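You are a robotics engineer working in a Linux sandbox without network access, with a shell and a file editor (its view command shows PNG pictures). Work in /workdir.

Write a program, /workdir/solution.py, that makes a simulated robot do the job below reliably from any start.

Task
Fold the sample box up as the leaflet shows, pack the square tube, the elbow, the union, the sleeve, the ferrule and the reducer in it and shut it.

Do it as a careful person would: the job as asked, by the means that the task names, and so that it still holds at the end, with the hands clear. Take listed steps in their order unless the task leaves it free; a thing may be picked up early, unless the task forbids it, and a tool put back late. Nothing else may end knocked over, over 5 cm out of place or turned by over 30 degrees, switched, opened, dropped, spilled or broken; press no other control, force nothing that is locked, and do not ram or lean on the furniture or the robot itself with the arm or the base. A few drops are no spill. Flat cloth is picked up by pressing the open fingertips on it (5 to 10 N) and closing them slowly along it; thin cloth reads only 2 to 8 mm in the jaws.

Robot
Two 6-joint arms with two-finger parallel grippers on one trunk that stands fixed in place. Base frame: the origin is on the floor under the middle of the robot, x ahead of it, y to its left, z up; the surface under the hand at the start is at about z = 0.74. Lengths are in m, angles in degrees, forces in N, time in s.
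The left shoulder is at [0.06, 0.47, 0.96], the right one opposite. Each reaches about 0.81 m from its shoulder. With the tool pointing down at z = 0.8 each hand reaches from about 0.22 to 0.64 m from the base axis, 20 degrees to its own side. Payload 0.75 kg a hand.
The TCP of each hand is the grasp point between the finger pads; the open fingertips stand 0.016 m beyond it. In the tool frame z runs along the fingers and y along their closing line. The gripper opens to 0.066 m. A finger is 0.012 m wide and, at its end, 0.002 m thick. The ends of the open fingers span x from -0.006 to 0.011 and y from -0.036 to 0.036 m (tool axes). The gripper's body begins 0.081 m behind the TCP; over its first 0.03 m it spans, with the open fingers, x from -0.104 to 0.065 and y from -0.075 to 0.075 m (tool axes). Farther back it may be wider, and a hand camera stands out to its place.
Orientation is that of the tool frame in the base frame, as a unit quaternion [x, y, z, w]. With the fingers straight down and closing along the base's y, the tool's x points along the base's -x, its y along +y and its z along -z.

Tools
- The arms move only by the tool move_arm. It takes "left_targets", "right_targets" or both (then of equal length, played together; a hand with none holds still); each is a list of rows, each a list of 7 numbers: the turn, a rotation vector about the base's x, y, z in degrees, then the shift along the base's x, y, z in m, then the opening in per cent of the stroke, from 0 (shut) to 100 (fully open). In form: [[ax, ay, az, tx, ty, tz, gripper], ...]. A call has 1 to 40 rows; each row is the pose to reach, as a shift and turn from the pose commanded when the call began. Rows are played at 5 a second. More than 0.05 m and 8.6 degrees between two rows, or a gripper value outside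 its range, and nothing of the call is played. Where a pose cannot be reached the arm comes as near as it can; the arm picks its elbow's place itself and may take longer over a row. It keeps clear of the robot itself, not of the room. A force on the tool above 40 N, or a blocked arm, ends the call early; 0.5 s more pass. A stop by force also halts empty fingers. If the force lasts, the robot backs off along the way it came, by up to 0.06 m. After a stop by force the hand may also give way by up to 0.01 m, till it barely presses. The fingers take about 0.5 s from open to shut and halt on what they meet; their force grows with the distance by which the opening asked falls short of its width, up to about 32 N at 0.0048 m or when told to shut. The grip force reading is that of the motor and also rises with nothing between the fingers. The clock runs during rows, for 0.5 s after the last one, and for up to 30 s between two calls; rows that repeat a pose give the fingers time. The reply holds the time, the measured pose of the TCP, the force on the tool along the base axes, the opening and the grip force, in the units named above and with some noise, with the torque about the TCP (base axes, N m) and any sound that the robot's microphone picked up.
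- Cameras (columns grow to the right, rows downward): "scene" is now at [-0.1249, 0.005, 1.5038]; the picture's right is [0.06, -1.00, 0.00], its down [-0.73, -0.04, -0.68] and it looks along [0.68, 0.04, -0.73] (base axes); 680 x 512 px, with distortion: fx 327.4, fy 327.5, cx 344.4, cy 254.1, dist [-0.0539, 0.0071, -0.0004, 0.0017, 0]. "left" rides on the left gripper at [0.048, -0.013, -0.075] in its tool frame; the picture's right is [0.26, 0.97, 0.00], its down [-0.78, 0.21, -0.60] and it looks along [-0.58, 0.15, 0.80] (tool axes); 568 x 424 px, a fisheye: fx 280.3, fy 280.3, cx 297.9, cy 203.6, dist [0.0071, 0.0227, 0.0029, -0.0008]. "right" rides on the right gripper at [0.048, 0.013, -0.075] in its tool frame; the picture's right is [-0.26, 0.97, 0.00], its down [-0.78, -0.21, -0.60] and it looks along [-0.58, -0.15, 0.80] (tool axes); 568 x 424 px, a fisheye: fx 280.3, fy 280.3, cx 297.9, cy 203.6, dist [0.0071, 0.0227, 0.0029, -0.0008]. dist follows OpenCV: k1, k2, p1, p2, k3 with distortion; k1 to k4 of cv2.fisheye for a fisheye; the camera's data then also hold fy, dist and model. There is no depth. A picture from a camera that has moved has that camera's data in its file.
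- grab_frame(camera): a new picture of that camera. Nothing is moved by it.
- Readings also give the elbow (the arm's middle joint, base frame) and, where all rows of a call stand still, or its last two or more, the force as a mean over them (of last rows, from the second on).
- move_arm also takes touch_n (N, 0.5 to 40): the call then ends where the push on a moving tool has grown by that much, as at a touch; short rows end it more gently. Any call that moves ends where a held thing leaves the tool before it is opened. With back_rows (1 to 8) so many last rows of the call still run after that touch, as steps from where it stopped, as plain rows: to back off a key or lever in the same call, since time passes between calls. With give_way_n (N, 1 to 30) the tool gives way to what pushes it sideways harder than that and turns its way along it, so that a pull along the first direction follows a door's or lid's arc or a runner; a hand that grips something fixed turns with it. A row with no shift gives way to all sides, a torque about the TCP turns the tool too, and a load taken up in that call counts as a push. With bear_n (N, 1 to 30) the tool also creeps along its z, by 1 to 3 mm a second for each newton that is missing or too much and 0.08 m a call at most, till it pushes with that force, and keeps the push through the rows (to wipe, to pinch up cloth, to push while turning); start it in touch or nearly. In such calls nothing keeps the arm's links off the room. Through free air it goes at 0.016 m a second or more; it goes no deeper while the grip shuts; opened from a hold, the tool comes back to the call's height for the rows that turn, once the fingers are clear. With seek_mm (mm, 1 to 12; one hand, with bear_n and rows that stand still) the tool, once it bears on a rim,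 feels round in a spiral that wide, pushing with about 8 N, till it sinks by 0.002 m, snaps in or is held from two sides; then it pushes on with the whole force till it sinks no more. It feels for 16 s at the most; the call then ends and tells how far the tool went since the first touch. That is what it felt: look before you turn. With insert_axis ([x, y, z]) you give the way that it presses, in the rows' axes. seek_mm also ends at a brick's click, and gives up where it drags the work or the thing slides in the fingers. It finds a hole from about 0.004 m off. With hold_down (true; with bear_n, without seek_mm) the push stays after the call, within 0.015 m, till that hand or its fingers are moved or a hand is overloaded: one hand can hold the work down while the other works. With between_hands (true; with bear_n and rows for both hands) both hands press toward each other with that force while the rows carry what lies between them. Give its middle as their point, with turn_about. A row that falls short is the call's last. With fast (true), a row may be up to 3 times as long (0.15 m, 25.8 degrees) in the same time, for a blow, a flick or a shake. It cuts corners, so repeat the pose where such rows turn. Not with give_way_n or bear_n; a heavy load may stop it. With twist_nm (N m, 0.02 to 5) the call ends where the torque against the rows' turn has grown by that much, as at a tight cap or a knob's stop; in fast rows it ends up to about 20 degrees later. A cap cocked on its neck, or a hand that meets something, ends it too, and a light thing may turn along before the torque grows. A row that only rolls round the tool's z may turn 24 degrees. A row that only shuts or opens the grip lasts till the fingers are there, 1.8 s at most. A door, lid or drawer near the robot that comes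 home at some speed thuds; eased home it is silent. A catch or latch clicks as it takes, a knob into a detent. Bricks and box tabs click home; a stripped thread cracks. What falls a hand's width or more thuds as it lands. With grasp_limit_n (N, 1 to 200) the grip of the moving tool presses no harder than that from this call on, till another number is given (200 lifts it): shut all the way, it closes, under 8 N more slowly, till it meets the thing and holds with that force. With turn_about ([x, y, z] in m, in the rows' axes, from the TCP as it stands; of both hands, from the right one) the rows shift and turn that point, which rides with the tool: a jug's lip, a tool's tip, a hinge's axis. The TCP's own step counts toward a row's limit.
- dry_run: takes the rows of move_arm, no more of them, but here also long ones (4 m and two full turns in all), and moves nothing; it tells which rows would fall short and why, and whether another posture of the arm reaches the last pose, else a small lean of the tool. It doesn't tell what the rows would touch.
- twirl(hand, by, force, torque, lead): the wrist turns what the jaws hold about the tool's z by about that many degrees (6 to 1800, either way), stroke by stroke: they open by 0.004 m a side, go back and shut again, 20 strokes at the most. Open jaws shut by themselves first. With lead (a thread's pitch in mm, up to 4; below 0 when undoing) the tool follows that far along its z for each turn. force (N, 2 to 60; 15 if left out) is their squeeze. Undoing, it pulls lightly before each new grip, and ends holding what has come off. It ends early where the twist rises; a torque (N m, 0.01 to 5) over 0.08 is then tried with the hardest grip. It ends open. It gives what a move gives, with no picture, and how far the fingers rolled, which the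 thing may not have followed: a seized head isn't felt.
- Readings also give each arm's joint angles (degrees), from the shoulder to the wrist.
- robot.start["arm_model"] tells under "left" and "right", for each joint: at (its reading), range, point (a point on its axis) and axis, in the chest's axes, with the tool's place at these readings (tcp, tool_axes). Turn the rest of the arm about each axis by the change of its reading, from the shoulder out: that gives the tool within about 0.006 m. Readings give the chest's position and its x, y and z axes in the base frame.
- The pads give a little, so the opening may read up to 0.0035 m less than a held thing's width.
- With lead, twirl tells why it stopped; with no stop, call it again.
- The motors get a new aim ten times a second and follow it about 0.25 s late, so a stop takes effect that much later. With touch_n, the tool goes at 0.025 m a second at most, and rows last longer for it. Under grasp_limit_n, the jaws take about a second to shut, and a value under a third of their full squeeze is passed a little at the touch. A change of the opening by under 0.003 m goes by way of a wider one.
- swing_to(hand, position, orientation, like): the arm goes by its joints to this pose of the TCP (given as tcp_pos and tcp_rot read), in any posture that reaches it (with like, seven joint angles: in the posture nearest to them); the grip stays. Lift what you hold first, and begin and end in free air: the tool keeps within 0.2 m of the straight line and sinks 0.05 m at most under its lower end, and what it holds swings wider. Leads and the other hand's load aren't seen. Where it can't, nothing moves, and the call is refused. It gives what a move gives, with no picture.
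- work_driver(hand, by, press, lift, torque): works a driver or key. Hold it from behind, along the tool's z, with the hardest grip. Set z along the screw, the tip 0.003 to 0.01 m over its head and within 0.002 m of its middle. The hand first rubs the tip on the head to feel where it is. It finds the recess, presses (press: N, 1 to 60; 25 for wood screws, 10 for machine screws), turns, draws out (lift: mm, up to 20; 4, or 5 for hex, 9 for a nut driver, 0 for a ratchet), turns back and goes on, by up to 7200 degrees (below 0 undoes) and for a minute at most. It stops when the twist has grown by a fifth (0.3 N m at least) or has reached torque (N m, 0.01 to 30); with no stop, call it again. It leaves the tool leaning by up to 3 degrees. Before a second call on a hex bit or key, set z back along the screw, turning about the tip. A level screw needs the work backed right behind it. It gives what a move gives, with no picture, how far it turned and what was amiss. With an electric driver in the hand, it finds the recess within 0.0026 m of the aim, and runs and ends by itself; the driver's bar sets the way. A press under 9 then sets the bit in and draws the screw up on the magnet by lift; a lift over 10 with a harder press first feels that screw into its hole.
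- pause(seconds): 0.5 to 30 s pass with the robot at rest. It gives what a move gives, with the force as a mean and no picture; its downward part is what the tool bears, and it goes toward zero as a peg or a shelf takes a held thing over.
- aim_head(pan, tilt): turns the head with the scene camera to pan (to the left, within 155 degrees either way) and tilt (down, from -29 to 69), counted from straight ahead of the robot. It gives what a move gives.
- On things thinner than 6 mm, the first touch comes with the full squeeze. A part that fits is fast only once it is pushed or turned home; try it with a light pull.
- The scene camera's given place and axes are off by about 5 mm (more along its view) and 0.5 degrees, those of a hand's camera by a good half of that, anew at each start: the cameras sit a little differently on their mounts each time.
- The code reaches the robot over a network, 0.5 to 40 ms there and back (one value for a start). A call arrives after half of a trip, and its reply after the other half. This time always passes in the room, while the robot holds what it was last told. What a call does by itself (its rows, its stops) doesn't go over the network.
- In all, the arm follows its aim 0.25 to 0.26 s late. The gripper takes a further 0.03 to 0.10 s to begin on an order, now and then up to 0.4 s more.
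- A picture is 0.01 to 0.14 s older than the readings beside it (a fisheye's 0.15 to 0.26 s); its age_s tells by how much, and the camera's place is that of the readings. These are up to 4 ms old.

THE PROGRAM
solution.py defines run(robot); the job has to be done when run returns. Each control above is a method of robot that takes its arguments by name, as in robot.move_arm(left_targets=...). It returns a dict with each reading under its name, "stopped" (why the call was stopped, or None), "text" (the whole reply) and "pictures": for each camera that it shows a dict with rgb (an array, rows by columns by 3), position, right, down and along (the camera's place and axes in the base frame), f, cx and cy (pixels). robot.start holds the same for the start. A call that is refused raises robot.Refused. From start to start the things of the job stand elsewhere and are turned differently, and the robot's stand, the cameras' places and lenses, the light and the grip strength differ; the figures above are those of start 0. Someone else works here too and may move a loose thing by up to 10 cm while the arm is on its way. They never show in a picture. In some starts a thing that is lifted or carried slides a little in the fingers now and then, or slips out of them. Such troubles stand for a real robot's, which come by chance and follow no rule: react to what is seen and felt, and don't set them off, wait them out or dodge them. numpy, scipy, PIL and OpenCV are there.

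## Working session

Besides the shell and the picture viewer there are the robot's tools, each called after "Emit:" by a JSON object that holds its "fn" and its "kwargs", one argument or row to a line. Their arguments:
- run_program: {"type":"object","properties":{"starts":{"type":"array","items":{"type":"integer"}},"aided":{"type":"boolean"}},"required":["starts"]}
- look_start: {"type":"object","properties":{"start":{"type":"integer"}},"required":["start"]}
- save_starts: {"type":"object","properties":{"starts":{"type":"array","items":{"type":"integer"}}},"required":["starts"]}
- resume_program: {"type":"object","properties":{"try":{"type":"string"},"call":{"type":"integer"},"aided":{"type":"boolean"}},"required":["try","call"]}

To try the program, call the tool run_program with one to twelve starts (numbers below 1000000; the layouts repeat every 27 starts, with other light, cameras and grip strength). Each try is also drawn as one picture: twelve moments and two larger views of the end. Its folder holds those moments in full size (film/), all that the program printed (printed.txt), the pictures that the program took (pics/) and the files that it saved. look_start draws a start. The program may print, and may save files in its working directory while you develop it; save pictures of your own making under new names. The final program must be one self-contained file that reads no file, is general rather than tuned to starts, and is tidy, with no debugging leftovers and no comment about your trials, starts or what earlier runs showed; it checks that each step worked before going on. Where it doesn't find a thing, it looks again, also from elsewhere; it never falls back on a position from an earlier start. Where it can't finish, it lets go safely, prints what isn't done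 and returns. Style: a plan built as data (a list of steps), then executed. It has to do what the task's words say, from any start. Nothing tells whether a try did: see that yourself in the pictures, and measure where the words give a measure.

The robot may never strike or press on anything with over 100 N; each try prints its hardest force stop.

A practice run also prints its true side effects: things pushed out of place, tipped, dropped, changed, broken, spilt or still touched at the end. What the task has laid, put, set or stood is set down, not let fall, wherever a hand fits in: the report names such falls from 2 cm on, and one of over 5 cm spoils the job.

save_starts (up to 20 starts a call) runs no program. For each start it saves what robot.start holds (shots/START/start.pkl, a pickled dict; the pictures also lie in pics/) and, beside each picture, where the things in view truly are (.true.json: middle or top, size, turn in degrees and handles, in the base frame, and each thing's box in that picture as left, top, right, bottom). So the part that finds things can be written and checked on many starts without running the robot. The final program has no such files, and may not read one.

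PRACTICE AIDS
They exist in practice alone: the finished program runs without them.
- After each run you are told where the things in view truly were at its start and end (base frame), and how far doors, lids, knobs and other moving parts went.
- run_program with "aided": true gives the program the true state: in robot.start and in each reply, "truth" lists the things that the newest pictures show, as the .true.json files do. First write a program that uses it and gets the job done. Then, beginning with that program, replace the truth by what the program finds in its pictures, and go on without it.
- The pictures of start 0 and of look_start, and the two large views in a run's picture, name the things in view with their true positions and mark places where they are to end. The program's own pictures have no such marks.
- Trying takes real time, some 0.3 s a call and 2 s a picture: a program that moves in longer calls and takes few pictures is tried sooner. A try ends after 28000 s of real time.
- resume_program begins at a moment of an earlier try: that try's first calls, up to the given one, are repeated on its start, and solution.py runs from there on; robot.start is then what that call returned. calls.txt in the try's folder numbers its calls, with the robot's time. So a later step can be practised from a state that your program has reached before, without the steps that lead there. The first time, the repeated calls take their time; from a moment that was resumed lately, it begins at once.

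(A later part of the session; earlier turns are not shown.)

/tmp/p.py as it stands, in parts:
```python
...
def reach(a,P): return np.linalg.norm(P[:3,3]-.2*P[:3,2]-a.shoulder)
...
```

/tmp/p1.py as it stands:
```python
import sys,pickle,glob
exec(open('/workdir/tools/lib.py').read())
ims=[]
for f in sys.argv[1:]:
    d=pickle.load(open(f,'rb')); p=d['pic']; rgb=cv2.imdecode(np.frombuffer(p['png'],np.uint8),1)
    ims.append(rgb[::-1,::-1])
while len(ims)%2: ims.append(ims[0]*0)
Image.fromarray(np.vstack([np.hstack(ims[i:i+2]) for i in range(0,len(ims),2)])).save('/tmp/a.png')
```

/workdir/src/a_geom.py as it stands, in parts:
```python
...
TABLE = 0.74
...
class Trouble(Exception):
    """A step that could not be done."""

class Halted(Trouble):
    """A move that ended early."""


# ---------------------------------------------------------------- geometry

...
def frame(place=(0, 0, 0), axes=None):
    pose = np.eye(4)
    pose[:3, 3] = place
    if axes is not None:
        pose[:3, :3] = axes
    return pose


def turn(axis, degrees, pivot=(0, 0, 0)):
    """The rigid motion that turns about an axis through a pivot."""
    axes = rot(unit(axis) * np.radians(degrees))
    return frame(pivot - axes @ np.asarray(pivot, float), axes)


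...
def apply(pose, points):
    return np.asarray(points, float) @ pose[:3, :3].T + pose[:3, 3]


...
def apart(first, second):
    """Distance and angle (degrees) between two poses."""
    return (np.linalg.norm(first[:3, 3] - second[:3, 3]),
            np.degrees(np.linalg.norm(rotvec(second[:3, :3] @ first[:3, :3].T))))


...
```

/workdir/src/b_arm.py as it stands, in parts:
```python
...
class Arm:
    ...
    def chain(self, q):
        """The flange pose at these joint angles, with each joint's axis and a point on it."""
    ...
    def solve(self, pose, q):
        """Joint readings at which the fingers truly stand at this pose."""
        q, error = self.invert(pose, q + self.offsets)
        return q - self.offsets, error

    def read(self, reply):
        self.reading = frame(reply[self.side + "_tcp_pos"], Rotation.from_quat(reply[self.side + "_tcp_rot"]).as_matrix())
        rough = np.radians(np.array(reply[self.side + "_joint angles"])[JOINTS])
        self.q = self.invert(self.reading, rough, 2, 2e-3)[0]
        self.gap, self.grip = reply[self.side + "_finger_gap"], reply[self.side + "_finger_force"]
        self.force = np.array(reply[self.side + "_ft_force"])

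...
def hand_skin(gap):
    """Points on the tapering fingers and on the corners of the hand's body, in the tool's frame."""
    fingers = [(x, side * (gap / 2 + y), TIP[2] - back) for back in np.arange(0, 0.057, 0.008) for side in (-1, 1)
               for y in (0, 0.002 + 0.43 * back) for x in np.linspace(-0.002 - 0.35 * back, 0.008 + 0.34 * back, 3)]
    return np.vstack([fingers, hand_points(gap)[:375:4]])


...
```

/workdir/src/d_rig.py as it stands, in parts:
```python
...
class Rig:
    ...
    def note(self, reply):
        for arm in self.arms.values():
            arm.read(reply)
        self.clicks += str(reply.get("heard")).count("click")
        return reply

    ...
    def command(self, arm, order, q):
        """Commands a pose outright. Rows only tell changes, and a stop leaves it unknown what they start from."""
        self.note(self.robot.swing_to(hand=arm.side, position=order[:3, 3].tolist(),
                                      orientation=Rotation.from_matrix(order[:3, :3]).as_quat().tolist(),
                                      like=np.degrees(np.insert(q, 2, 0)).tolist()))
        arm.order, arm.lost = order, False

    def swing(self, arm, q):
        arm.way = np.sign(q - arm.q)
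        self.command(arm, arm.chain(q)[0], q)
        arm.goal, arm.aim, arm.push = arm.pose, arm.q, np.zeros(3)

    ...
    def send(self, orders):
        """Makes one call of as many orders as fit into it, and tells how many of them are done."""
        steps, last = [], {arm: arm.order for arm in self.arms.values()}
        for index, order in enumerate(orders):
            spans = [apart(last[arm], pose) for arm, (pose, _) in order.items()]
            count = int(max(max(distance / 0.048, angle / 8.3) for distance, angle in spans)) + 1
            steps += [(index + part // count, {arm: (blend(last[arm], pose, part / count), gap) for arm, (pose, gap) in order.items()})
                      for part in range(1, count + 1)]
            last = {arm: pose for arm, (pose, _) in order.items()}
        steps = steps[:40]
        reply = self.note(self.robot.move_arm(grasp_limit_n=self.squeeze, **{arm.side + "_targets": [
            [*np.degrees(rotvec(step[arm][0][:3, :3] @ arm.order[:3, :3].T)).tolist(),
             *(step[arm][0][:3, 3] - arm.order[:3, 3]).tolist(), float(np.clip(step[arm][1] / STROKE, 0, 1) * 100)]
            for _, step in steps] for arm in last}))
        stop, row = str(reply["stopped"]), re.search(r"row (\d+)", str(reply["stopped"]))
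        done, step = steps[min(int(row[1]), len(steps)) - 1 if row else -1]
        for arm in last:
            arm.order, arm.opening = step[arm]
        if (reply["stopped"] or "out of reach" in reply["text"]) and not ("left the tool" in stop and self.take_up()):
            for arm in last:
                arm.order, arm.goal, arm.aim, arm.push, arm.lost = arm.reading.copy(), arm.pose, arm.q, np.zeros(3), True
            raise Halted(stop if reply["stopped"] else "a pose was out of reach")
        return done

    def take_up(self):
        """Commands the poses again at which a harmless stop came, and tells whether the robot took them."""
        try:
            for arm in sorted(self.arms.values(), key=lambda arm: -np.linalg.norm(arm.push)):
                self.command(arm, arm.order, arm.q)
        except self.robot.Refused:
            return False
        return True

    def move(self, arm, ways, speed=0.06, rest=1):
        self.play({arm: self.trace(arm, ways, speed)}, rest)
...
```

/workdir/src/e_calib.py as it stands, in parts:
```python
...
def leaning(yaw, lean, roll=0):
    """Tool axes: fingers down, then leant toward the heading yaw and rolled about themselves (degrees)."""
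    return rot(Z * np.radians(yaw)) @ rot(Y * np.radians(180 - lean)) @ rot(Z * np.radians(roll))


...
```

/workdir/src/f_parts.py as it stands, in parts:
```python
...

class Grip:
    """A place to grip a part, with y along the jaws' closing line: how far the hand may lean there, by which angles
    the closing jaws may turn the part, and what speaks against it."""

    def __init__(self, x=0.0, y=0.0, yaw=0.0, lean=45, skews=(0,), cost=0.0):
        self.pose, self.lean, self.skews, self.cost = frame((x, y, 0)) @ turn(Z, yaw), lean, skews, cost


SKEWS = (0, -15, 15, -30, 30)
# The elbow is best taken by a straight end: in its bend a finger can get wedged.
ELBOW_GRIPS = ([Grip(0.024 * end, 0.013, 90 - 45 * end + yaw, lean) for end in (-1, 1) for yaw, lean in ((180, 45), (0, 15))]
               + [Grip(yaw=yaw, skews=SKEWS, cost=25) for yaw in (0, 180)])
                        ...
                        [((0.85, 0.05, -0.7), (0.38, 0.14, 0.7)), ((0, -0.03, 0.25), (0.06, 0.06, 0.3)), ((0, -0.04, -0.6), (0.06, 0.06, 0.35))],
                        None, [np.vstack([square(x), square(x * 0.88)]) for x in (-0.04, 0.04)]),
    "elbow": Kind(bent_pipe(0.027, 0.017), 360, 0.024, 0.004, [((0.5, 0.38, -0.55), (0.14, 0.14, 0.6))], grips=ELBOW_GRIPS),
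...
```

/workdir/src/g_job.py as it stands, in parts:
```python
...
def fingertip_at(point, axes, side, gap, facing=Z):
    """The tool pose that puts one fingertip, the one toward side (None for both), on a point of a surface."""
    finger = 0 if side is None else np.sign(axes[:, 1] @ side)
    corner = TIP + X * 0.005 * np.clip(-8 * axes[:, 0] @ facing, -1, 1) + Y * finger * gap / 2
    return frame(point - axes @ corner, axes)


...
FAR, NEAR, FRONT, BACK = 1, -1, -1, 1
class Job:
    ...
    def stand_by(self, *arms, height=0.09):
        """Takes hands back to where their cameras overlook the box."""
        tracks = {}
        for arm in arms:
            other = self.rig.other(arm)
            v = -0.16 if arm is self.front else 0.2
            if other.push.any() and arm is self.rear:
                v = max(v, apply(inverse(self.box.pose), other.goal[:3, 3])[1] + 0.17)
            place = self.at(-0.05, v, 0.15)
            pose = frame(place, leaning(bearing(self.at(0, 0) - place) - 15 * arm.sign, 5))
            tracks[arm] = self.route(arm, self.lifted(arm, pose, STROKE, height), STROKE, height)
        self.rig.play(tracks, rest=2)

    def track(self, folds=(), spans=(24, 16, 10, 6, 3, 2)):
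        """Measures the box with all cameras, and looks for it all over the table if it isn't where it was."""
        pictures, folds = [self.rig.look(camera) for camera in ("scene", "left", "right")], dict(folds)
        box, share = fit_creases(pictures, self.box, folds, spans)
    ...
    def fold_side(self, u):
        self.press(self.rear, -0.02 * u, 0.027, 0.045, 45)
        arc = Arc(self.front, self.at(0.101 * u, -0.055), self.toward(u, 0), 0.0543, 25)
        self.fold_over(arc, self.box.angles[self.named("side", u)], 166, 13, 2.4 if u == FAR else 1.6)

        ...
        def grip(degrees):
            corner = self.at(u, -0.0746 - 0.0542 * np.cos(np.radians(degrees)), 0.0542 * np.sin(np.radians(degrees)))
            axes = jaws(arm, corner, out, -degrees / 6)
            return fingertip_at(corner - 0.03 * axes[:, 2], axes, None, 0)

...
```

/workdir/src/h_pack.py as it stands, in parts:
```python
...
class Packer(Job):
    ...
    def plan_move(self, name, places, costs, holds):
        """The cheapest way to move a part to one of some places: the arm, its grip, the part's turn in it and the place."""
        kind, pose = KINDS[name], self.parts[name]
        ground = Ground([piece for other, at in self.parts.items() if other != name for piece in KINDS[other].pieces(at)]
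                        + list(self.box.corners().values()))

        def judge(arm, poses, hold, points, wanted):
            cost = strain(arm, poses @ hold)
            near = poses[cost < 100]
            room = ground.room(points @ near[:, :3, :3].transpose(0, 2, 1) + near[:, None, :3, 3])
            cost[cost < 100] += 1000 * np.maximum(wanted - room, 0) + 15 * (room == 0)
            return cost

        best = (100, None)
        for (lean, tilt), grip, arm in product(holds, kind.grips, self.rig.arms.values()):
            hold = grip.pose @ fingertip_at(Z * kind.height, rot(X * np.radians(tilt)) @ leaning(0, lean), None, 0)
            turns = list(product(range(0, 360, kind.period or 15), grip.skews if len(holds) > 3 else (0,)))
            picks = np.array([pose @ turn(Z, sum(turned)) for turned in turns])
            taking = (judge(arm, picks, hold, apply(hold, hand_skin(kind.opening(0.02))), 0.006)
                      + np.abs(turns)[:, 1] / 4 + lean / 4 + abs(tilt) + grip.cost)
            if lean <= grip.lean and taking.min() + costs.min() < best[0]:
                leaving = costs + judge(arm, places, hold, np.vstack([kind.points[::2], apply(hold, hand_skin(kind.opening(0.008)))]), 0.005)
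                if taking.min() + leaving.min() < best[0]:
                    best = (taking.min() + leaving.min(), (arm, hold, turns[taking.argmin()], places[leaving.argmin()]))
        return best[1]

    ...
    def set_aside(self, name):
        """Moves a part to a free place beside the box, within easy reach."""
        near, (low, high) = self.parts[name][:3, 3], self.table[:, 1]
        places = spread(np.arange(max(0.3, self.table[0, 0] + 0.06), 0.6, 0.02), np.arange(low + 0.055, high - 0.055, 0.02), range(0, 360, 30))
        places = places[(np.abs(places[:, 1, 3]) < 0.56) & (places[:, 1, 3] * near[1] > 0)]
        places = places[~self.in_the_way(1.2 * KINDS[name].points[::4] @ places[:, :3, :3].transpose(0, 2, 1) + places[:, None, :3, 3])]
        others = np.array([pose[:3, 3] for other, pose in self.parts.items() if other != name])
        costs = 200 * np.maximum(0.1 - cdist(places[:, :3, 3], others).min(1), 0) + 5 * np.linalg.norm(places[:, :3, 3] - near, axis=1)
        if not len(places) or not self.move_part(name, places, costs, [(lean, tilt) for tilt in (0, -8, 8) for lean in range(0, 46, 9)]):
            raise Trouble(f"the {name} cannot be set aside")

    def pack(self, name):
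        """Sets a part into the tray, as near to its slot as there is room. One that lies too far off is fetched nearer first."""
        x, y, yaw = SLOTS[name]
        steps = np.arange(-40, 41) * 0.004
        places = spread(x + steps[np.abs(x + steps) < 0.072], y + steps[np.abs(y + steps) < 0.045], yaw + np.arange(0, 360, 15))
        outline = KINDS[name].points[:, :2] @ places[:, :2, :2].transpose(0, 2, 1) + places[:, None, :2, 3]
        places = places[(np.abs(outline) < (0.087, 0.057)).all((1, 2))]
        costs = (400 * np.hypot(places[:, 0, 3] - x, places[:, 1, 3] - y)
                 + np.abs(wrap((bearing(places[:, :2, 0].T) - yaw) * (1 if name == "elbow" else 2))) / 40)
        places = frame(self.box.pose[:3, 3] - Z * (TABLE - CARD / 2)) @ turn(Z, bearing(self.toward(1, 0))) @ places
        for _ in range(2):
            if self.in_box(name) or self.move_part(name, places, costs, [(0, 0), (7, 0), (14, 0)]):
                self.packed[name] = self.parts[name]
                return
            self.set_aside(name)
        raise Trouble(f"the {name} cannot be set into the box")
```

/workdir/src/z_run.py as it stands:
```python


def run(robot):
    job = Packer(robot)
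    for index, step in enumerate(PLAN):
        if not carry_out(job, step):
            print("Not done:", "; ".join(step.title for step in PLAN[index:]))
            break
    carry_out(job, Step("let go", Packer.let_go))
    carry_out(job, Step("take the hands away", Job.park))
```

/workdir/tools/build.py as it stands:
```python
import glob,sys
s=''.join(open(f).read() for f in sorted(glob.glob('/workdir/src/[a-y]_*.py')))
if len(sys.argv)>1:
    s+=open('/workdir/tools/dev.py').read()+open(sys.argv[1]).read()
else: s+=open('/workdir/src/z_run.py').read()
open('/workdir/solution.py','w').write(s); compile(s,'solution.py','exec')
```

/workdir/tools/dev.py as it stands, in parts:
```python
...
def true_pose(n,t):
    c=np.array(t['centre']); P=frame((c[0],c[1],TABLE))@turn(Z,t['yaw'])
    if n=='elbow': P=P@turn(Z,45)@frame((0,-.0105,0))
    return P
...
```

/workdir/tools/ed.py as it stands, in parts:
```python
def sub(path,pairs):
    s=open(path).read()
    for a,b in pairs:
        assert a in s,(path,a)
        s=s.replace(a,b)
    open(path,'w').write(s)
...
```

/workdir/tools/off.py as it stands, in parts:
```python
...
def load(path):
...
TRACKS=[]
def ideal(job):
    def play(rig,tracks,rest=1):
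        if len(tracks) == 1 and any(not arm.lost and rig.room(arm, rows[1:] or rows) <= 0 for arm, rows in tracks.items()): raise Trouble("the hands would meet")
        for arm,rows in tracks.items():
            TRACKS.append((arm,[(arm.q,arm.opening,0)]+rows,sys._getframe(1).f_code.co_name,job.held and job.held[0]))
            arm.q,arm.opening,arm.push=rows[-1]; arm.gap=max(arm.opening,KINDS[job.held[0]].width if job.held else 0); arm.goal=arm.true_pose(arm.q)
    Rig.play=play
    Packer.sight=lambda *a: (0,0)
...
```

```bash
cd /workdir; python3 tools/build.py; cat > /tmp/o2.py <<'EOF'
exec(open('/workdir/tools/off.py').read())
job=load('runs/093_start11/s16_375.pkl'); ideal(job)
print(job.parts['square tube'][:3,3],job.table)
try: job.pack('square tube')
except Trouble as t: print(t)
arm,rows,_,_=TRACKS[0]
for q,g,_ in rows:
    P=arm.true_pose(q); print(P[:3,3].round(3),P[:3,2].round(2),apply(P,hand_skin(g))[:,2].min().round(3),np.degrees(q).round())
EOF
python3 /tmp/o2.py; python3 /tmp/p1.py runs/093_start11/part377.pkl runs/089_start11/part456.pkl; sed -n 374,380p runs/093_start11/calls.txt; cat runs/093_start11/printed.txt | head
```

```text
[0.738  0.2675 0.74  ] [[ 0.248 -0.522]
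 [ 0.8    0.722]]
[0.3   0.46  1.049] [ 0.  0. -1.] 1.033 [  3. -23. 115.  -1.  88.   2.]
[0.3  0.46 1.05] [-0.  0. -1.] 1.033 [  3. -22. 114.  -1.  89.   2.]
[0.331 0.461 1.047] [ 0.04  0.04 -1.  ] 1.028 [  4. -18. 111.  -4.  85.   5.]
[0.362 0.461 1.042] [ 0.08  0.08 -0.99] 1.022 [  5. -14. 108.  -6.  82.   8.]
[0.393 0.46  1.036] [ 0.12  0.11 -0.99] 1.015 [  7.  -9. 105.  -9.  78.  11.]
[0.423 0.457 1.029] [ 0.17  0.14 -0.98] 1.007 [  8.  -5. 102. -11.  75.  15.]
[0.454 0.452 1.02 ] [ 0.21  0.17 -0.96] 0.998 [  9.  -0.  99. -13.  71.  18.]
[0.483 0.445 1.011] [ 0.26  0.19 -0.95] 0.987 [ 10.   4.  96. -16.  67.  21.]
[0.512 0.437 1.   ] [ 0.31  0.21 -0.93] 0.976 [ 11.   9.  93. -18.  64.  24.]
[0.54  0.426 0.987] [ 0.35  0.22 -0.91] 0.963 [ 13.  13.  90. -21.  60.  27.]
[0.566 0.414 0.974] [ 0.4   0.22 -0.89] 0.95 [ 14.  18.  87. -23.  57.  31.]
[0.591 0.401 0.959] [ 0.45  0.22 -0.87] 0.935 [ 15.  22.  84. -26.  53.  34.]
[0.614 0.385 0.942] [ 0.49  0.21 -0.84] 0.919 [ 16.  27.  81. -28.  50.  37.]
[0.636 0.368 0.925] [ 0.54  0.2  -0.82] 0.902 [ 17.  31.  78. -30.  46.  40.]
[0.654 0.35  0.906] [ 0.58  0.18 -0.8 ] 0.884 [ 19.  35.  75. -33.  43.  43.]
[0.671 0.33  0.885] [ 0.62  0.15 -0.77] 0.864 [ 20.  40.  72. -35.  39.  46.]
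[0.685 0.31  0.864] [ 0.65  0.12 -0.75] 0.844 [ 21.  44.  69. -38.  36.  50.]
[0.696 0.288 0.841] [ 0.68  0.08 -0.73] 0.822 [ 22.  49.  66. -40.  32.  53.]
[0.704 0.266 0.818] [ 0.71  0.04 -0.71] 0.8 [ 24.  53.  63. -42.  29.  56.]
[0.704 0.266 0.816] [ 0.71  0.04 -0.71] 0.798 [ 24.  53.  63. -43.  28.  56.]
374 721.8 s move_arm
375 721.8 s grab_frame
376 731.0 s move_arm
377 731.0 s grab_frame
378 738.0 s move_arm
379 738.0 s grab_frame
380 738.1 s grab_frame
pack the square tube: the square tube cannot be set aside
pack the square tube: the square tube cannot be set aside
pack the square tube: the square tube cannot be set aside
pack the square tube: the square tube cannot be set aside
NOT DONE pack the square tube
```

View /tmp/a.png

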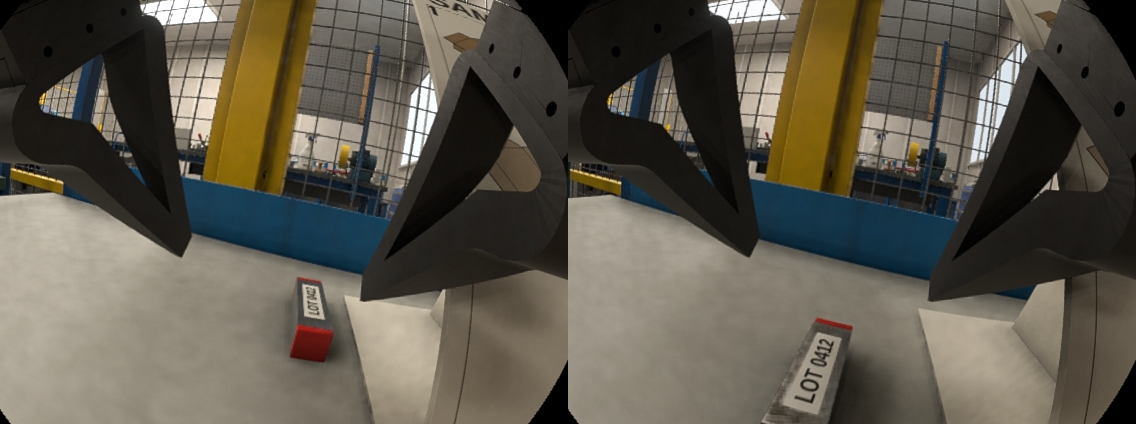

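```bash
cd /workdir; echo 23; awk '$1>53 && $1<107' runs/093_start23/feel.txt | cut -c1-110; echo; awk '$1>162 && $1<184' runs/093_start23/feel.txt | cut -c1-110;  echo 26;  awk '$1>107 && $1<129' runs/093_start26/feel.txt | cut -c1-110; echo; awk '$1>284 && $1<340' runs/093_start26/feel.txt | cut -c1-110
```

```text
23
58 z -0.0 miss -0.3 -0.0 tip [-164.7  -58.2   -0.8] g65 [ 9. -7. 13.] [ 4.  7. 19.]
59 z -0.0 miss -0.3 -0.0 tip [-164.7  -58.2   -0.8] g65 [ 8. -5. 14.] [ 4.  6. 19.]
60 o -2.6 miss -2.6 0.5 tip [-152.4  -57.8   -0.3] g66 [25. -9. -5.] [ 0.  2. 21.]
61 o -0.7 miss -0.7 0.5 tip [-151.7  -58.3   -0.4] g66 [25. -9. -5.] [ 0.  3. 20.]
62 z -1.3 miss -1.0 -1.3 tip [-150.7  -59.7    3.6] g66 [21. -7.  2.] [-3. -1. 22.]
63 z -0.1 miss -1.5 -0.1 tip [-150.2  -59.8    3.5] g66 [18. -3. 16.] [-3. -0. 20.]
64 z 0.2 miss -2.7 0.2 tip [-147.4  -61.1   12.5] g64 [23. -7.  2.] [-3. -2. 23.]
65 z -4.4 miss -14.6 -4.4 tip [-132.3  -59.2   16.6] g53 [ 9. -3.  9.] [-2.  0. 20.]
67 z 5.5 miss 0.0 5.5 tip [-161.7  -56.    -0.9] g65 [ 2. -3. 16.] [-2.  2. 19.]
68 z 0.5 miss -1.2 0.5 tip [-160.5  -57.4   -0.3] g66 [-6.  4. -2.] [-3. -2. 23.]
69 o -3.7 miss -3.7 1.0 tip [-148.   -53.9    0.6] g66 [18. -3. -6.] [-2. -1. 23.]
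70 o -1.0 miss -1.0 1.2 tip [-147.1  -54.8    0.9] g66 [ 25. -11.  -4.] [-3. -1. 24.]
71 z -1.6 miss -1.9 -1.6 tip [-145.2  -58.6    3.8] g66 [ 22. -10.   1.] [-4.  1. 23.]
72 z -0.2 miss -2.0 -0.2 tip [-145.1  -58.6    3.5] g66 [16. -3. 18.] [-3. -0. 20.]
73 z -3.0 miss -14.4 -3.0 tip [-131.   -57.5    9.4] g55 [12. -4.  8.] [-3. -0. 22.]
75 z 4.3 miss -1.2 4.3 tip [-155.8  -55.7   -0.9] g65 [-10.   4.  15.] [-2.  2. 20.]
76 z 0.3 miss -1.1 0.3 tip [-156.   -57.7   -0.5] g66 [-1. -0. -4.] [-3. -1. 22.]
77 o -2.2 miss -2.2 0.0 tip [-144.9  -55.6   -0.5] g66 [ 27. -11.  -6.] [-3. -1. 23.]
78 o -0.5 miss -0.5 0.5 tip [-144.4  -56.2    0. ] g66 [ 26. -11.  -4.] [-4. -0. 22.]
79 z -1.7 miss -1.2 -1.7 tip [-143.2  -58.1    3.5] g66 [23. -9.  1.] [-3. -1. 22.]
80 z -0.0 miss -1.4 -0.0 tip [-143.   -58.2    3.5] g65 [11.  0. 17.] [-2.  0. 21.]
81 z -2.5 miss -14.8 -2.5 tip [-128.   -57.1    9.8] g54 [10. -2.  7.] [-2. -1. 22.]
83 z 3.8 miss -1.0 3.8 tip [-153.4  -55.4   -1. ] g64 [-4.  2. 15.] [-3.  1. 21.]
84 z 0.3 miss -0.1 0.3 tip [-154.3  -57.6   -0.7] g66 [ 14. -10.  -3.] [-4. -2. 23.]
85 o -1.6 miss -1.6 1.6 tip [-142.8  -55.6    0.9] g66 [ 27. -11.  -4.] [-4. -1. 22.]
86 o -0.2 miss -0.2 1.7 tip [-142.7  -56.     0.9] g66 [20. -8. -6.] [-5. -1. 22.]
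87 z -1.2 miss -2.0 -1.2 tip [-140.7  -59.     3.8] g66 [22. -9.  1.] [-4. -0. 22.]
88 z -0.1 miss -2.3 -0.1 tip [-140.4  -59.1    3.7] g66 [21. -6. 17.] [-4.  0. 22.]
89 z -3.1 miss -17.0 -3.1 tip [-124.1  -58.     9.4] g54 [12. -5.  8.] [-4.  0. 22.]
91 z 4.2 miss -0.7 4.2 tip [-151.9  -56.8   -0.9] g65 [ 0.  0. 14.] [-2.  2. 21.]
92 z 0.4 miss -1.8 0.4 tip [-150.9  -57.5   -0.5] g66 [-2.  0. -3.] [-4. -1. 24.]
93 o -2.0 miss -2.0 0.9 tip [-140.7  -53.9    0.4] g66 [ 26. -10.  -5.] [-4. -1. 24.]
94 o -0.5 miss -0.5 1.3 tip [-140.1  -54.5    0.8] g66 [ 25. -10.  -5.] [-5. -1. 22.]
95 z -1.5 miss -1.7 -1.5 tip [-138.4  -57.6    3.7] g66 [ 23. -10.   0.] [-4.  1. 22.]
96 z -0.1 miss -2.1 -0.1 tip [-138.   -57.9    3.5] g65 [ 6.  5. 16.] [-5. -0. 21.]
97 z -2.7 miss -14.7 -2.7 tip [-123.8  -57.     9.7] g54 [14. -6.  7.] [-5.  0. 23.]
99 z 4.0 miss 0.1 4.0 tip [-150.2  -56.5   -0.9] g65 [ 2. -2. 14.] [-3.  2. 20.]
100 z 0.1 miss -0.2 0.1 tip [-149.9  -57.9   -0.8] g66 [10. -7. -5.] [-4. -2. 22.]
101 o -1.7 miss -1.7 1.1 tip [-138.4  -55.1    0.3] g66 [25. -9. -6.] [-5. -1. 23.]
102 o -0.2 miss -0.2 1.1 tip [-138.2  -55.3    0.2] g66 [21. -8. -5.] [-5. -0. 22.]
103 z -1.0 miss -2.2 -1.0 tip [-136.   -59.     3.9] g66 [ 23. -10.   0.] [-5.  0. 23.]
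104 z -0.2 miss -2.7 -0.2 tip [-135.5  -59.5    3.6] g65 [16. -2. 17.] [-5.  1. 22.]
105 z -3.2 miss -14.9 -3.2 tip [-121.6  -58.5    9.3] g54 [14. -6.  7.] [-5.  1. 22.]

167 z -0.3 miss 1.4 -0.3 tip [166.4 -57.3  -1.1] g66 [-1.  2. 12.] [ 6. 11. 18.]
168 z 0.0 miss 1.3 0.0 tip [166.3 -57.3  -1.1] g66 [-1.  3. 12.] [ 6. 11. 18.]
169 o -4.9 miss -4.9 -0.2 tip [150.1 -57.7  -1.3] g66 [-14.  11.   8.] [ 7.  7. 19.]
170 o -0.8 miss -0.8 -0.0 tip [149.3 -56.9  -1.1] g66 [-15.  13.   7.] [ 5.  7. 20.]
171 z -1.1 miss -0.0 -1.1 tip [149.3 -57.7   3.5] g66 [-14.  11.  15.] [ 6.  8. 19.]
172 z -0.1 miss -0.5 -0.1 tip [148.8 -57.6   3.4] g66 [-18.  15.  20.] [ 5.  7. 19.]
173 z -0.6 miss -0.2 -0.6 tip [147.4 -57.8  11.5] g66 [-19.  12.  20.] [ 6.  5. 19.]
174 z -4.0 miss -12.2 -4.0 tip [132.3 -58.2  16. ] g52 [-12.   4.  16.] [ 5.  5. 18.]
176 z 5.8 miss -1.0 5.8 tip [158.3 -53.9  -1.1] g66 [ 2. -2. 17.] [ 4.  4. 20.]
177 z 0.2 miss 0.5 0.2 tip [159.8 -55.6  -0.9] g66 [  6. -10.  -5.] [ 3.  4. 20.]
178 o -2.5 miss -2.5 0.1 tip [146.8 -60.6  -0.8] g66 [-16.  14.   9.] [ 3.  3. 21.]
179 o -0.1 miss -0.1 0.1 tip [146.6 -60.5  -0.8] g66 [-17.  16.   9.] [ 2.  3. 20.]
180 z -1.5 miss -0.4 -1.5 tip [146.3 -60.3   3.2] g66 [-17.  15.  17.] [ 4.  3. 20.]
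181 z 0.0 miss -0.6 0.0 tip [146.  -60.2   3.3] g66 [-20.  18.  22.] [ 4.  4. 20.]
182 z -0.6 miss -0.6 -0.6 tip [144.4 -60.1  11.5] g65 [-18.  12.  22.] [ 3.  2. 20.]
26
112 z -0.3 miss 0.2 -0.3 tip [165.2 -56.8  -1.1] g65 [ 4. -4. 13.] [ 5.  8. 18.]
113 z -0.0 miss 0.2 -0.0 tip [165.2 -56.8  -1.1] g65 [ 4. -4. 14.] [ 1.  5. 20.]
114 o -6.0 miss -6.0 0.1 tip [149.  -57.8  -1. ] g66 [-15.  11.   9.] [ 2.  2. 21.]
115 o -1.0 miss -1.0 0.2 tip [148.  -56.7  -0.9] g66 [-17.  14.   9.] [ 3.  2. 20.]
116 z -1.6 miss -0.3 -1.6 tip [147.7 -57.2   3. ] g66 [-16.  11.  18.] [ 1.  2. 20.]
117 z 0.0 miss -0.8 0.0 tip [147.2 -57.2   3. ] g66 [-15.   8.  21.] [ 2.  1. 20.]
118 z -1.0 miss -0.5 -1.0 tip [145.9 -57.2  10.8] g65 [-20.  12.  20.] [ 2.  2. 20.]
119 z -3.2 miss -10.0 -3.2 tip [133.2 -57.9  16. ] g54 [-16.   6.  19.] [ 2.  2. 19.]
121 z 5.8 miss -0.5 5.8 tip [157.5 -54.6  -1.1] g66 [-1.  2. 16.] [ 2.  2. 20.]
122 z 0.2 miss 1.2 0.2 tip [159.2 -58.4  -0.9] g66 [  5. -12.  -7.] [ 2.  1. 22.]
123 o -2.0 miss -2.0 -0.1 tip [146.  -61.7  -1. ] g66 [-19.  19.  14.] [ 2.  1. 19.]
124 o -0.1 miss -0.1 -0.1 tip [145.9 -61.7  -1. ] g66 [-17.  17.  12.] [ 2.  2. 21.]
125 z -1.3 miss -0.1 -1.3 tip [145.8 -61.5   3.5] g66 [-18.  16.  21.] [ 3.  1. 20.]
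126 z 0.1 miss -0.8 0.1 tip [145.2 -61.1   3.6] g66 [-22.  20.  23.] [ 3.  2. 20.]
127 z -1.1 miss -0.7 -1.1 tip [143.6 -61.   11.3] g65 [-20.  15.  23.] [ 3.  2. 20.]

291 z -1.0 miss -2.6 -1.0 tip [-151.1  238.5   -1.8] g65 [10.  7. 14.] [ 2. -4. 17.]
292 z 0.0 miss -2.7 0.0 tip [-151.   238.5   -1.8] g65 [ 1.  1. 14.] [ 2. -4. 20.]
293 o -2.0 miss -2.0 1.5 tip [-141.7  239.4   -0.3] g66 [27. 10. -6.] [ 1. -3. 21.]
294 o -0.2 miss -0.2 1.6 tip [-141.5  239.5   -0.2] g66 [23.  9. -5.] [ 2. -4. 21.]
295 z -0.8 miss -1.8 -0.8 tip [-139.7  241.6    2.3] g66 [25. 11.  2.] [-1. -1. 21.]
296 z -0.2 miss -2.3 -0.2 tip [-139.3  241.6    2.1] g65 [17.  5. 16.] [-0. -2. 21.]
297 z -2.5 miss -15.8 -2.5 tip [-124.3  240.1    7.2] g54 [11.  3.  5.] [ 0. -3. 21.]
299 z 3.5 miss -0.1 3.5 tip [-151.5  238.6   -1.7] g65 [-6. -3. 13.] [ 1. -3. 19.]
300 z 2.7 miss -0.8 2.7 tip [-150.7  239.4    1. ] g66 [-10.  -7.  -2.] [-0. -1. 22.]
301 o -3.4 miss -3.4 0.2 tip [-138.1  237.6    1.2] g66 [27. 10. -6.] [-2. -0. 23.]
302 o -0.9 miss -0.9 0.8 tip [-137.3  238.4    1.9] g66 [26. 10. -4.] [-2. -1. 22.]
303 z -3.6 miss -3.3 -3.6 tip [-134.   243.     2.3] g66 [24. 10. -1.] [-2. -0. 22.]
304 z -0.2 miss -3.5 -0.2 tip [-133.7  243.1    2.1] g65 [10. -5. 15.] [-2. -2. 21.]
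305 z -2.4 miss -15.2 -2.4 tip [-120.6  241.3    7.3] g55 [14.  6.  7.] [-2. -1. 21.]
307 z 3.5 miss -0.6 3.5 tip [-146.7  237.8   -1.7] g64 [ 4.  3. 14.] [-0. -2. 20.]
308 z 0.3 miss -1.3 0.3 tip [-146.   238.9   -1.4] g66 [ 4.  3. -3.] [-3. -0. 22.]
309 o -4.0 miss -4.0 2.8 tip [-133.2  237.     1.4] g66 [27. 11. -4.] [-3. -0. 22.]
310 o -0.3 miss -0.3 2.9 tip [-132.9  237.4    1.5] g66 [26. 11. -5.] [-3.  0. 22.]
311 z -1.1 miss -1.8 -1.1 tip [-131.1  240.     2.4] g66 [22. 11.  1.] [-3.  0. 22.]
312 z -0.3 miss -2.2 -0.3 tip [-130.7  240.     2.1] g65 [20.  8. 14.] [-3. -1. 22.]
313 z -2.5 miss -16.0 -2.5 tip [-115.5  240.7    7.1] g54 [11.  5.  6.] [-4. -2. 21.]
315 z 3.5 miss -0.5 3.5 tip [-142.5  239.5   -1.8] g65 [-10.  -7.  13.] [-3. -1. 21.]
316 z 0.6 miss -1.4 0.6 tip [-141.5  240.5   -1.2] g66 [15. 11. -6.] [-3.  0. 22.]
317 o -3.3 miss -3.3 1.0 tip [-129.7  236.5   -0.2] g66 [22.  9. -5.] [-4.  0. 24.]
318 o -0.5 miss -0.5 2.7 tip [-129.1  237.1    1.5] g66 [25. 11. -6.] [-3. -0. 22.]
319 z -1.5 miss -2.2 -1.5 tip [-127.   240.1    2.2] g66 [24. 11. -1.] [-4. -1. 21.]
320 z -0.2 miss -2.6 -0.2 tip [-126.5  240.4    1.9] g65 [12. -1. 17.] [-4. -1. 22.]
321 z -2.6 miss -14.3 -2.6 tip [-113.5  239.7    7. ] g54 [14.  5.  6.] [-4. -1. 22.]
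323 z 3.3 miss -0.5 3.3 tip [-138.7  238.3   -2.2] g64 [ 9.  7. 17.] [-3. -3. 20.]
324 z 0.7 miss -1.3 0.7 tip [-137.8  238.8   -1.5] g66 [ 9.  7. -4.] [-4.  1. 23.]
325 o -2.3 miss -2.3 2.9 tip [-126.9  237.6    1.4] g66 [20.  7. -5.] [-4.  0. 23.]
326 o -0.1 miss -0.1 3.1 tip [-126.7  237.9    1.6] g66 [21.  8. -5.] [-5. -1. 23.]
327 z -1.1 miss -2.6 -1.1 tip [-124.1  243.     2.2] g66 [24. 10.  0.] [-4. -1. 22.]
328 z -0.1 miss -2.8 -0.1 tip [-123.9  243.2    2.1] g65 [16.  4. 16.] [-4. -2. 22.]
329 z -1.2 miss -11.5 -1.2 tip [-113.8  241.7    8.5] g58 [11.  4.  4.] [-4. -2. 22.]
331 z 2.3 miss -1.3 2.3 tip [-135.5  239.5   -1.6] g65 [-11.  -7.  12.] [-3. -3. 21.]
332 z 1.3 miss -1.8 1.3 tip [-135.   240.7   -0.3] g66 [ 7.  5. -2.] [-5.  1. 22.]
333 o -2.3 miss -2.3 1.4 tip [-124.4  237.3    1.1] g66 [25. 11. -5.] [-4.  1. 22.]
334 o -0.2 miss -0.2 3.0 tip [-124.2  237.3    2.7] g66 [24. 12. -4.] [-5.  1. 21.]
335 z -2.0 miss -2.3 -2.0 tip [-121.9  241.3    2.5] g66 [24. 10. -0.] [-6. -0. 22.]
336 z -0.2 miss -2.3 -0.2 tip [-121.9  241.2    2.3] g65 [19.  7. 18.] [-5. -2. 22.]
337 z -0.1 miss -1.9 -0.1 tip [-120.8  241.8    9.8] g64 [23. 10.  2.] [-6.  0. 23.]
338 z -3.8 miss -13.6 -3.8 tip [-106.4  241.1   13.2] g52 [12.  4.  6.] [-4. -2. 22.]
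```

```bash
cd /workdir; python3 - <<'EOF'
import pickle,glob
for f in sorted(glob.glob('runs/093_start24/part*.pkl'))[:3]:
    d=pickle.load(open(f,'rb')); print(f,d['name'],d['truth']['square tube']['centre'],d['truth']['square tube']['yaw'],d['truth']['square tube']['call'])
EOF
grep -o "moved [0-9]* [0-9]*" runs/0[89]*/log.txt | awk '$2>45' ; grep -o "([0-9]* [a-z]* [0-9.]* d[0-9]* [^)]*)" runs/0[89]*/log.txt | awk '{d=substr($4,2); if (d+0>11 || $3<0.7) print}'; sed -n 200,212p runs/093_start110/calls.txt
```

```text
runs/093_start24/part031.pkl square tube [0.636, 0.389, 0.75] -113.0 31
runs/093_start24/part042.pkl sleeve [0.675, 0.463, 0.75] -113.0 42
runs/093_start24/part049.pkl sleeve [0.675, 0.463, 0.75] -113.0 49
runs/089_start24/log.txt:moved 48 1
runs/089_start24/log.txt:moved 46 1
runs/083_start1/log.txt:(441 squ 0.79 d21 e9)
runs/083_start1/log.txt:(450 squ 0.61 d2 e8)
runs/083_start1/log.txt:(468 elb 0.55 d2 e1)
runs/083_start1/log.txt:(477 uni 0.56 d3 e2)
runs/083_start2/log.txt:(462 uni 0.60 d2 e9)
runs/083_start2/log.txt:(482 fer 0.52 d4 e9)
runs/083_start4/log.txt:(450 sle 0.67 d3 e4)
runs/083_start4/log.txt:(468 red 0.68 d4 e3)
runs/083_start5/log.txt:(409 elb 0.63 d2 e4)
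runs/083_start5/log.txt:(418 uni 0.67 d3 e2)
runs/083_start8/log.txt:(436 uni 0.61 d2 e3)
runs/085_start8/log.txt:(74 uni 1.50 d18 e7 tilt74)
runs/089_start11/log.txt:(456 squ 0.55 d1 e4)
runs/089_start11/log.txt:(464 squ 0.55 d1 e5)
runs/089_start11/log.txt:(475 squ 0.32 d47 e750/-16)
runs/089_start11/log.txt:(486 squ 0.30 d42 e855)
runs/089_start13/log.txt:(485 elb 0.65 d2 e6)
runs/089_start13/log.txt:(494 uni 0.64 d2 e6)
runs/089_start13/log.txt:(515 fer 0.68 d2 e4)
runs/089_start14/log.txt:(416 fer 0.67 d3 e5)
runs/089_start16/log.txt:(407 squ 0.85 d52 e33)
runs/089_start16/log.txt:(409 squ 0.83 d40 e3)
runs/089_start16/log.txt:(427 elb 0.55 d4 e4)
runs/089_start16/log.txt:(436 uni 0.63 d2 e3)
runs/089_start17/log.txt:(421 elb 0.67 d2 e3)
runs/089_start18/log.txt:(47 uni 0.33 d28 e11/63 tilt109)
runs/089_start18/log.txt:(425 sle 0.69 d3 e3)
runs/089_start22/log.txt:(481 uni 0.57 d2 e2)
runs/089_start23/log.txt:(415 squ 0.61 d3 e1)
runs/089_start23/log.txt:(423 squ 0.61 d6 e2)
runs/089_start23/log.txt:(434 squ 0.16 d47 e901/-74)
runs/089_start23/log.txt:(445 squ 0.26 d48 e783/-74)
runs/089_start24/log.txt:(562 fer 0.69 d5 e1)
runs/089_start25/log.txt:(407 uni 0.68 d2 e3)
runs/089_start25/log.txt:(428 fer 0.67 d1 e6)
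runs/092_start14/log.txt:(47 squ 0.61 d1 e4)
runs/093_start109/log.txt:(434 squ 0.98 d21 e8)
runs/093_start109/log.txt:(443 squ 0.64 d4 e7)
runs/093_start109/log.txt:(461 elb 0.68 d2 e1)
runs/093_start109/log.txt:(491 fer 0.62 d5 e4)
runs/093_start11/log.txt:(377 squ 0.73 d55 e9)
runs/093_start110/log.txt:(425 uni 0.58 d2 e8)
runs/093_start112/log.txt:(498 sle 0.64 d3 e3)
runs/093_start112/log.txt:(507 fer 0.62 d3 e3)
runs/093_start113/log.txt:(455 fer 0.69 d3 e5)
runs/093_start115/log.txt:(404 elb 0.68 d3 e4)
runs/093_start115/log.txt:(413 uni 0.69 d3 e6)
runs/093_start115/log.txt:(434 fer 0.64 d4 e4)
runs/093_start23/log.txt:(535 fer 0.62 d2 e2)
runs/093_start24/log.txt:(31 squ 0.67 d3 e4)
runs/093_start24/log.txt:(461 squ 0.64 d2 e2)
runs/093_start24/log.txt:(511 fer 0.66 d5 e1)
runs/093_start26/log.txt:(542 elb 0.65 d3 e8)
runs/093_start26/log.txt:(551 uni 0.51 d2 e4)
runs/093_start6/log.txt:(399 elb 0.60 d4 e5)
runs/093_start6/log.txt:(408 uni 0.51 d3 e4)
runs/093_start6/log.txt:(429 fer 0.60 d2 e3)
200 388.8 s grab_frame
201 388.9 s grab_frame
202 388.9 s grab_frame
203 392.9 s move_arm
204 394.3 s move_arm
205 394.3 s grab_frame
206 394.4 s grab_frame
207 394.4 s grab_frame
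208 400.4 s move_arm
209 402.3 s move_arm
210 404.9 s move_arm
211 405.7 s move_arm
212 407.1 s move_arm
```

```bash
cd /workdir; cat > /tmp/e2.py <<'EOF'
exec(open('/workdir/tools/ed.py').read())
sub('src/d_rig.py',[
('''        """Commands a pose outright. Rows only tell changes, and a stop leaves it unknown what they start from."""
        self.note(self.robot.swing_to(hand=arm.side, position=order[:3, 3].tolist(),
                                      orientation=Rotation.from_matrix(order[:3, :3]).as_quat().tolist(),
                                      like=np.degrees(np.insert(q, 2, 0)).tolist()))
        arm.order, arm.lost = order, False

    def swing(self, arm, q):
        arm.way = np.sign(q - arm.q)
        self.command(arm, arm.chain(q)[0], q)
''','''        """Commands a pose outright, and tells whether the move ran to its end."""
        reply = self.note(self.robot.swing_to(hand=arm.side, position=order[:3, 3].tolist(),
                                              orientation=Rotation.from_matrix(order[:3, :3]).as_quat().tolist(),
                                              like=np.degrees(np.insert(q, 2, 0)).tolist()))
        arm.order, arm.lost = order, False
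        return not reply["stopped"]

    def halt(self, reason):
        """Rows only tell changes, and a stop leaves it unknown what they start from: both arms are lost till they swing."""
        for arm in self.arms.values():
            arm.order, arm.goal, arm.aim, arm.push, arm.lost = arm.reading.copy(), arm.pose, arm.q, np.zeros(3), True
        raise Trouble(reason)

    def swing(self, arm, q):
        arm.way = np.sign(q - arm.q)
        if not self.command(arm, arm.chain(q)[0], q):
            self.halt("a swing was stopped")
'''),
('''            for arm in last:
                arm.order, arm.goal, arm.aim, arm.push, arm.lost = arm.reading.copy(), arm.pose, arm.q, np.zeros(3), True
            raise Halted(stop if reply["stopped"] else "a pose was out of reach")
''','''            self.halt(stop if reply["stopped"] else "a pose was out of reach")
'''),
('''        try:
            for arm in sorted(self.arms.values(), key=lambda arm: -np.linalg.norm(arm.push)):
                self.command(arm, arm.order, arm.q)
        except self.robot.Refused:
            return False
        return True
''','''        arms = sorted(self.arms.values(), key=lambda arm: -np.linalg.norm(arm.push))
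        try:
            return any(all(self.command(arm, arm.order, arm.q) for arm in arms) for _ in range(4))
        except self.robot.Refused:
            return False
'''),
])
sub('src/a_geom.py',[('''class Halted(Trouble):
    """A move that ended early."""


''','')])
sub('src/g_job.py',[
('''        self.rig.play(tracks, rest=2)

    def track(''','''        self.rig.play(tracks, rest=2)
        for arm in arms:
            arm.lost = apart(arm.pose, arm.goal)[0] > 0.012

    def track('''),
('2.4 if u == FAR else 1.6','2.0 if u == FAR else 1.6'),
])
sub('src/f_parts.py',[
('''    """A place to grip a part, with y along the jaws' closing line: how far the hand may lean there, by which angles
    the closing jaws may turn the part, and what speaks against it."""

    def __init__(self, x=0.0, y=0.0, yaw=0.0, lean=45, skews=(0,), cost=0.0):
        self.pose, self.lean, self.skews, self.cost = frame((x, y, 0)) @ turn(Z, yaw), lean, skews, cost


SKEWS = (0, -15, 15, -30, 30)
''','''    """A place to grip a part, with y along the jaws' closing line: how the hand may lean there, by which angles
    the closing jaws may turn the part, and what speaks against it."""

    def __init__(self, x=0.0, y=0.0, yaw=0.0, leans=LEANS, skews=(0,), cost=0.0):
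        self.pose, self.leans, self.skews, self.cost = frame((x, y, 0)) @ turn(Z, yaw), leans, skews, cost


# The tube is taken by its end only where its middle is out of reach.
TUBE_GRIPS = [Grip(skews=SKEWS), Grip(-0.026, leans=LEANS[-2:], skews=SKEWS, cost=10)]
'''),
('''class Grip:''','''LEANS = (0, 7, 14, 21, 29, 37, 45, 52)
SKEWS = (0, -15, 15, -30, 30)


class Grip:'''),
('''[Grip(0.024 * end, 0.013, 90 - 45 * end + yaw, lean) for end in (-1, 1) for yaw, lean in ((180, 45), (0, 15))]''',
 '''[Grip(0.024 * end, 0.013, 90 - 45 * end + yaw, leans) for end in (-1, 1) for yaw, leans in ((180, LEANS), (0, LEANS[:3]))]'''),
('for x in (-0.04, 0.04)]),','for x in (-0.04, 0.04)], TUBE_GRIPS),'),
])
sub('src/h_pack.py',[
('if lean <= grip.lean and','if lean in grip.leans and'),
('for lean in range(0, 46, 9)]','for lean in LEANS]'),
('[(0, 0), (7, 0), (14, 0)]','[(lean, 0) for lean in LEANS[:3]]'),
])
EOF
python3 /tmp/e2.py; grep -n "Halted" src/* tools/*.py; python3 tools/build.py; grep -n "def leaning" -A8 src/a_geom.py; cat > /tmp/o2.py <<'EOF'
exec(open('/workdir/tools/off.py').read())
import time
job=load('runs/093_start11/s16_375.pkl'); ideal(job)
a=job.rig.arms['left']; print(np.linalg.norm(a.pivots[2]-a.pivots[1]),np.linalg.norm(a.pivots[4]-a.pivots[2]),np.linalg.norm(a.home[:3,3]-a.pivots[4]),np.degrees(a.limits).round())
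job.parts['square tube']=frame((.8,.241,TABLE))@turn(Z,9)
t=time.time()
try: job.pack('square tube')
except Trouble as t_: print(t_)
print(time.time()-t)
for arm,rows,who,held in TRACKS:
    q,g,_=rows[-1]
    P=arm.true_pose(q); print(who,held,P[:3,3].round(3),P[:3,2].round(2),min(apply(arm.true_pose(r[0]),hand_skin(g))[:,2].min().round(3) for r in rows),np.degrees(q).round())
EOF
python3 /tmp/o2.py
```

```text
0.3058416910756281 0.29999323325701865 0.1997116170882405 [[-175.  175.]
 [-104.   70.]
 [   2.  178.]
 [-175.  175.]
 [-105.  126.]
 [-175.  175.]]
the left hand cannot reach [0.766 0.245 0.762]
0.33279848098754883
travel None [0.735 0.248 0.811] [ 0.78 -0.08 -0.62] 0.795 [ 22.  59.  57. -45.  19.  51.]
```

```bash
cd /workdir; cat > /tmp/o4.py <<'EOF'
exec(open('/workdir/tools/off.py').read())
job=load('runs/093_start11/s16_375.pkl'); ideal(job)
a=job.rig.arms['left']; print(np.degrees(a.offsets).round(1))
for lean in (0,14,29,37,45,52,56):
    q=np.radians([0,30,90,0,50,0]); last=None
    for r in np.arange(.5,.83,.002):
        P=fingertip_at(a.shoulder*(1,1,0)+X*r+Z*(TABLE+.005),leaning(0,lean),None,0)
        q,e=a.solve(P,q)
        if e>3e-4: break
        last=(round(r,3),round(np.linalg.norm((P[:3,3]-.2*P[:3,2]-a.shoulder)[:2]),3),np.degrees(q+a.offsets).round())
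    print(lean,last)
EOF
python3 /tmp/o4.py; for s in 23 24 26 6 108 109 110 111 112 113 115; do python3 - <<EOF
exec(open('/workdir/tools/off.py').read())
job=load('runs/093_start$s/s0_27.pkl'); print([np.degrees(a.offsets).round(1).tolist() for a in job.rig.arms.values()])
EOF
done
```

```text
[-0.7  0.  -0.   1.4 -0.6  0.4]
0 (np.float64(0.594), np.float64(0.597), array([ 0., 69., 31., -0., 80., -0.]))
14 (np.float64(0.642), np.float64(0.597), array([ 0., 70., 30., -0., 66., -0.]))
29 (np.float64(0.692), np.float64(0.594), array([ 0., 70., 33., -0., 48., -0.]))
37 (np.float64(0.714), np.float64(0.59), array([ 0., 70., 36., -0., 37., -0.]))
45 (np.float64(0.73), np.float64(0.582), array([ 0., 69., 41., -0., 24., -0.]))
52 (np.float64(0.742), np.float64(0.576), array([ 0., 70., 44., -0., 14., -0.]))
56 (np.float64(0.744), np.float64(0.569), array([ 0., 70., 48., -0.,  7., -0.]))
[[-0.3, -0.0, -0.1, 0.1, 0.9, -0.3], [0.4, -0.1, 0.3, -1.2, -0.1, -1.0]]
[[-0.4, -0.0, 0.1, 0.9, 0.5, -2.6], [1.2, 0.1, 0.0, -3.3, -0.0, 3.6]]
[[-0.1, 0.1, -0.2, -0.6, 2.4, -2.9], [-0.4, -0.2, 0.3, 1.0, 0.9, -0.6]]
[[-0.5, -0.2, 0.0, 2.8, -1.3, 0.2], [-1.1, -0.2, 0.1, 1.3, 1.5, 1.3]]
[[-0.9, -0.1, -0.2, 2.1, -1.1, -1.1], [-1.7, -0.3, 0.1, 4.1, -0.8, 0.7]]
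[[1.2, 0.1, -0.3, -2.4, -1.7, 4.4], [-0.7, 0.2, -0.2, 0.6, 0.1, -1.5]]
[[-0.0, -0.3, 0.1, 1.4, -3.2, 1.6], [-1.2, -0.2, 0.3, 1.2, -0.5, 0.1]]
[[0.7, 0.1, 0.0, -2.6, 1.7, -3.6], [-0.1, -0.0, -0.5, 0.9, 1.8, 2.4]]
[[-1.4, -0.6, 0.9, 3.4, -0.8, -1.2], [-0.6, -0.1, -0.2, 1.6, -0.2, 2.3]]
[[-1.0, 0.0, -0.2, 1.0, 1.6, -0.9], [1.0, 0.1, -0.2, -1.3, -1.6, 0.9]]
[[0.3, 0.1, -0.1, 0.3, -0.4, 6.5], [0.2, 0.1, 0.4, -3.3, 1.2, 3.0]]
```

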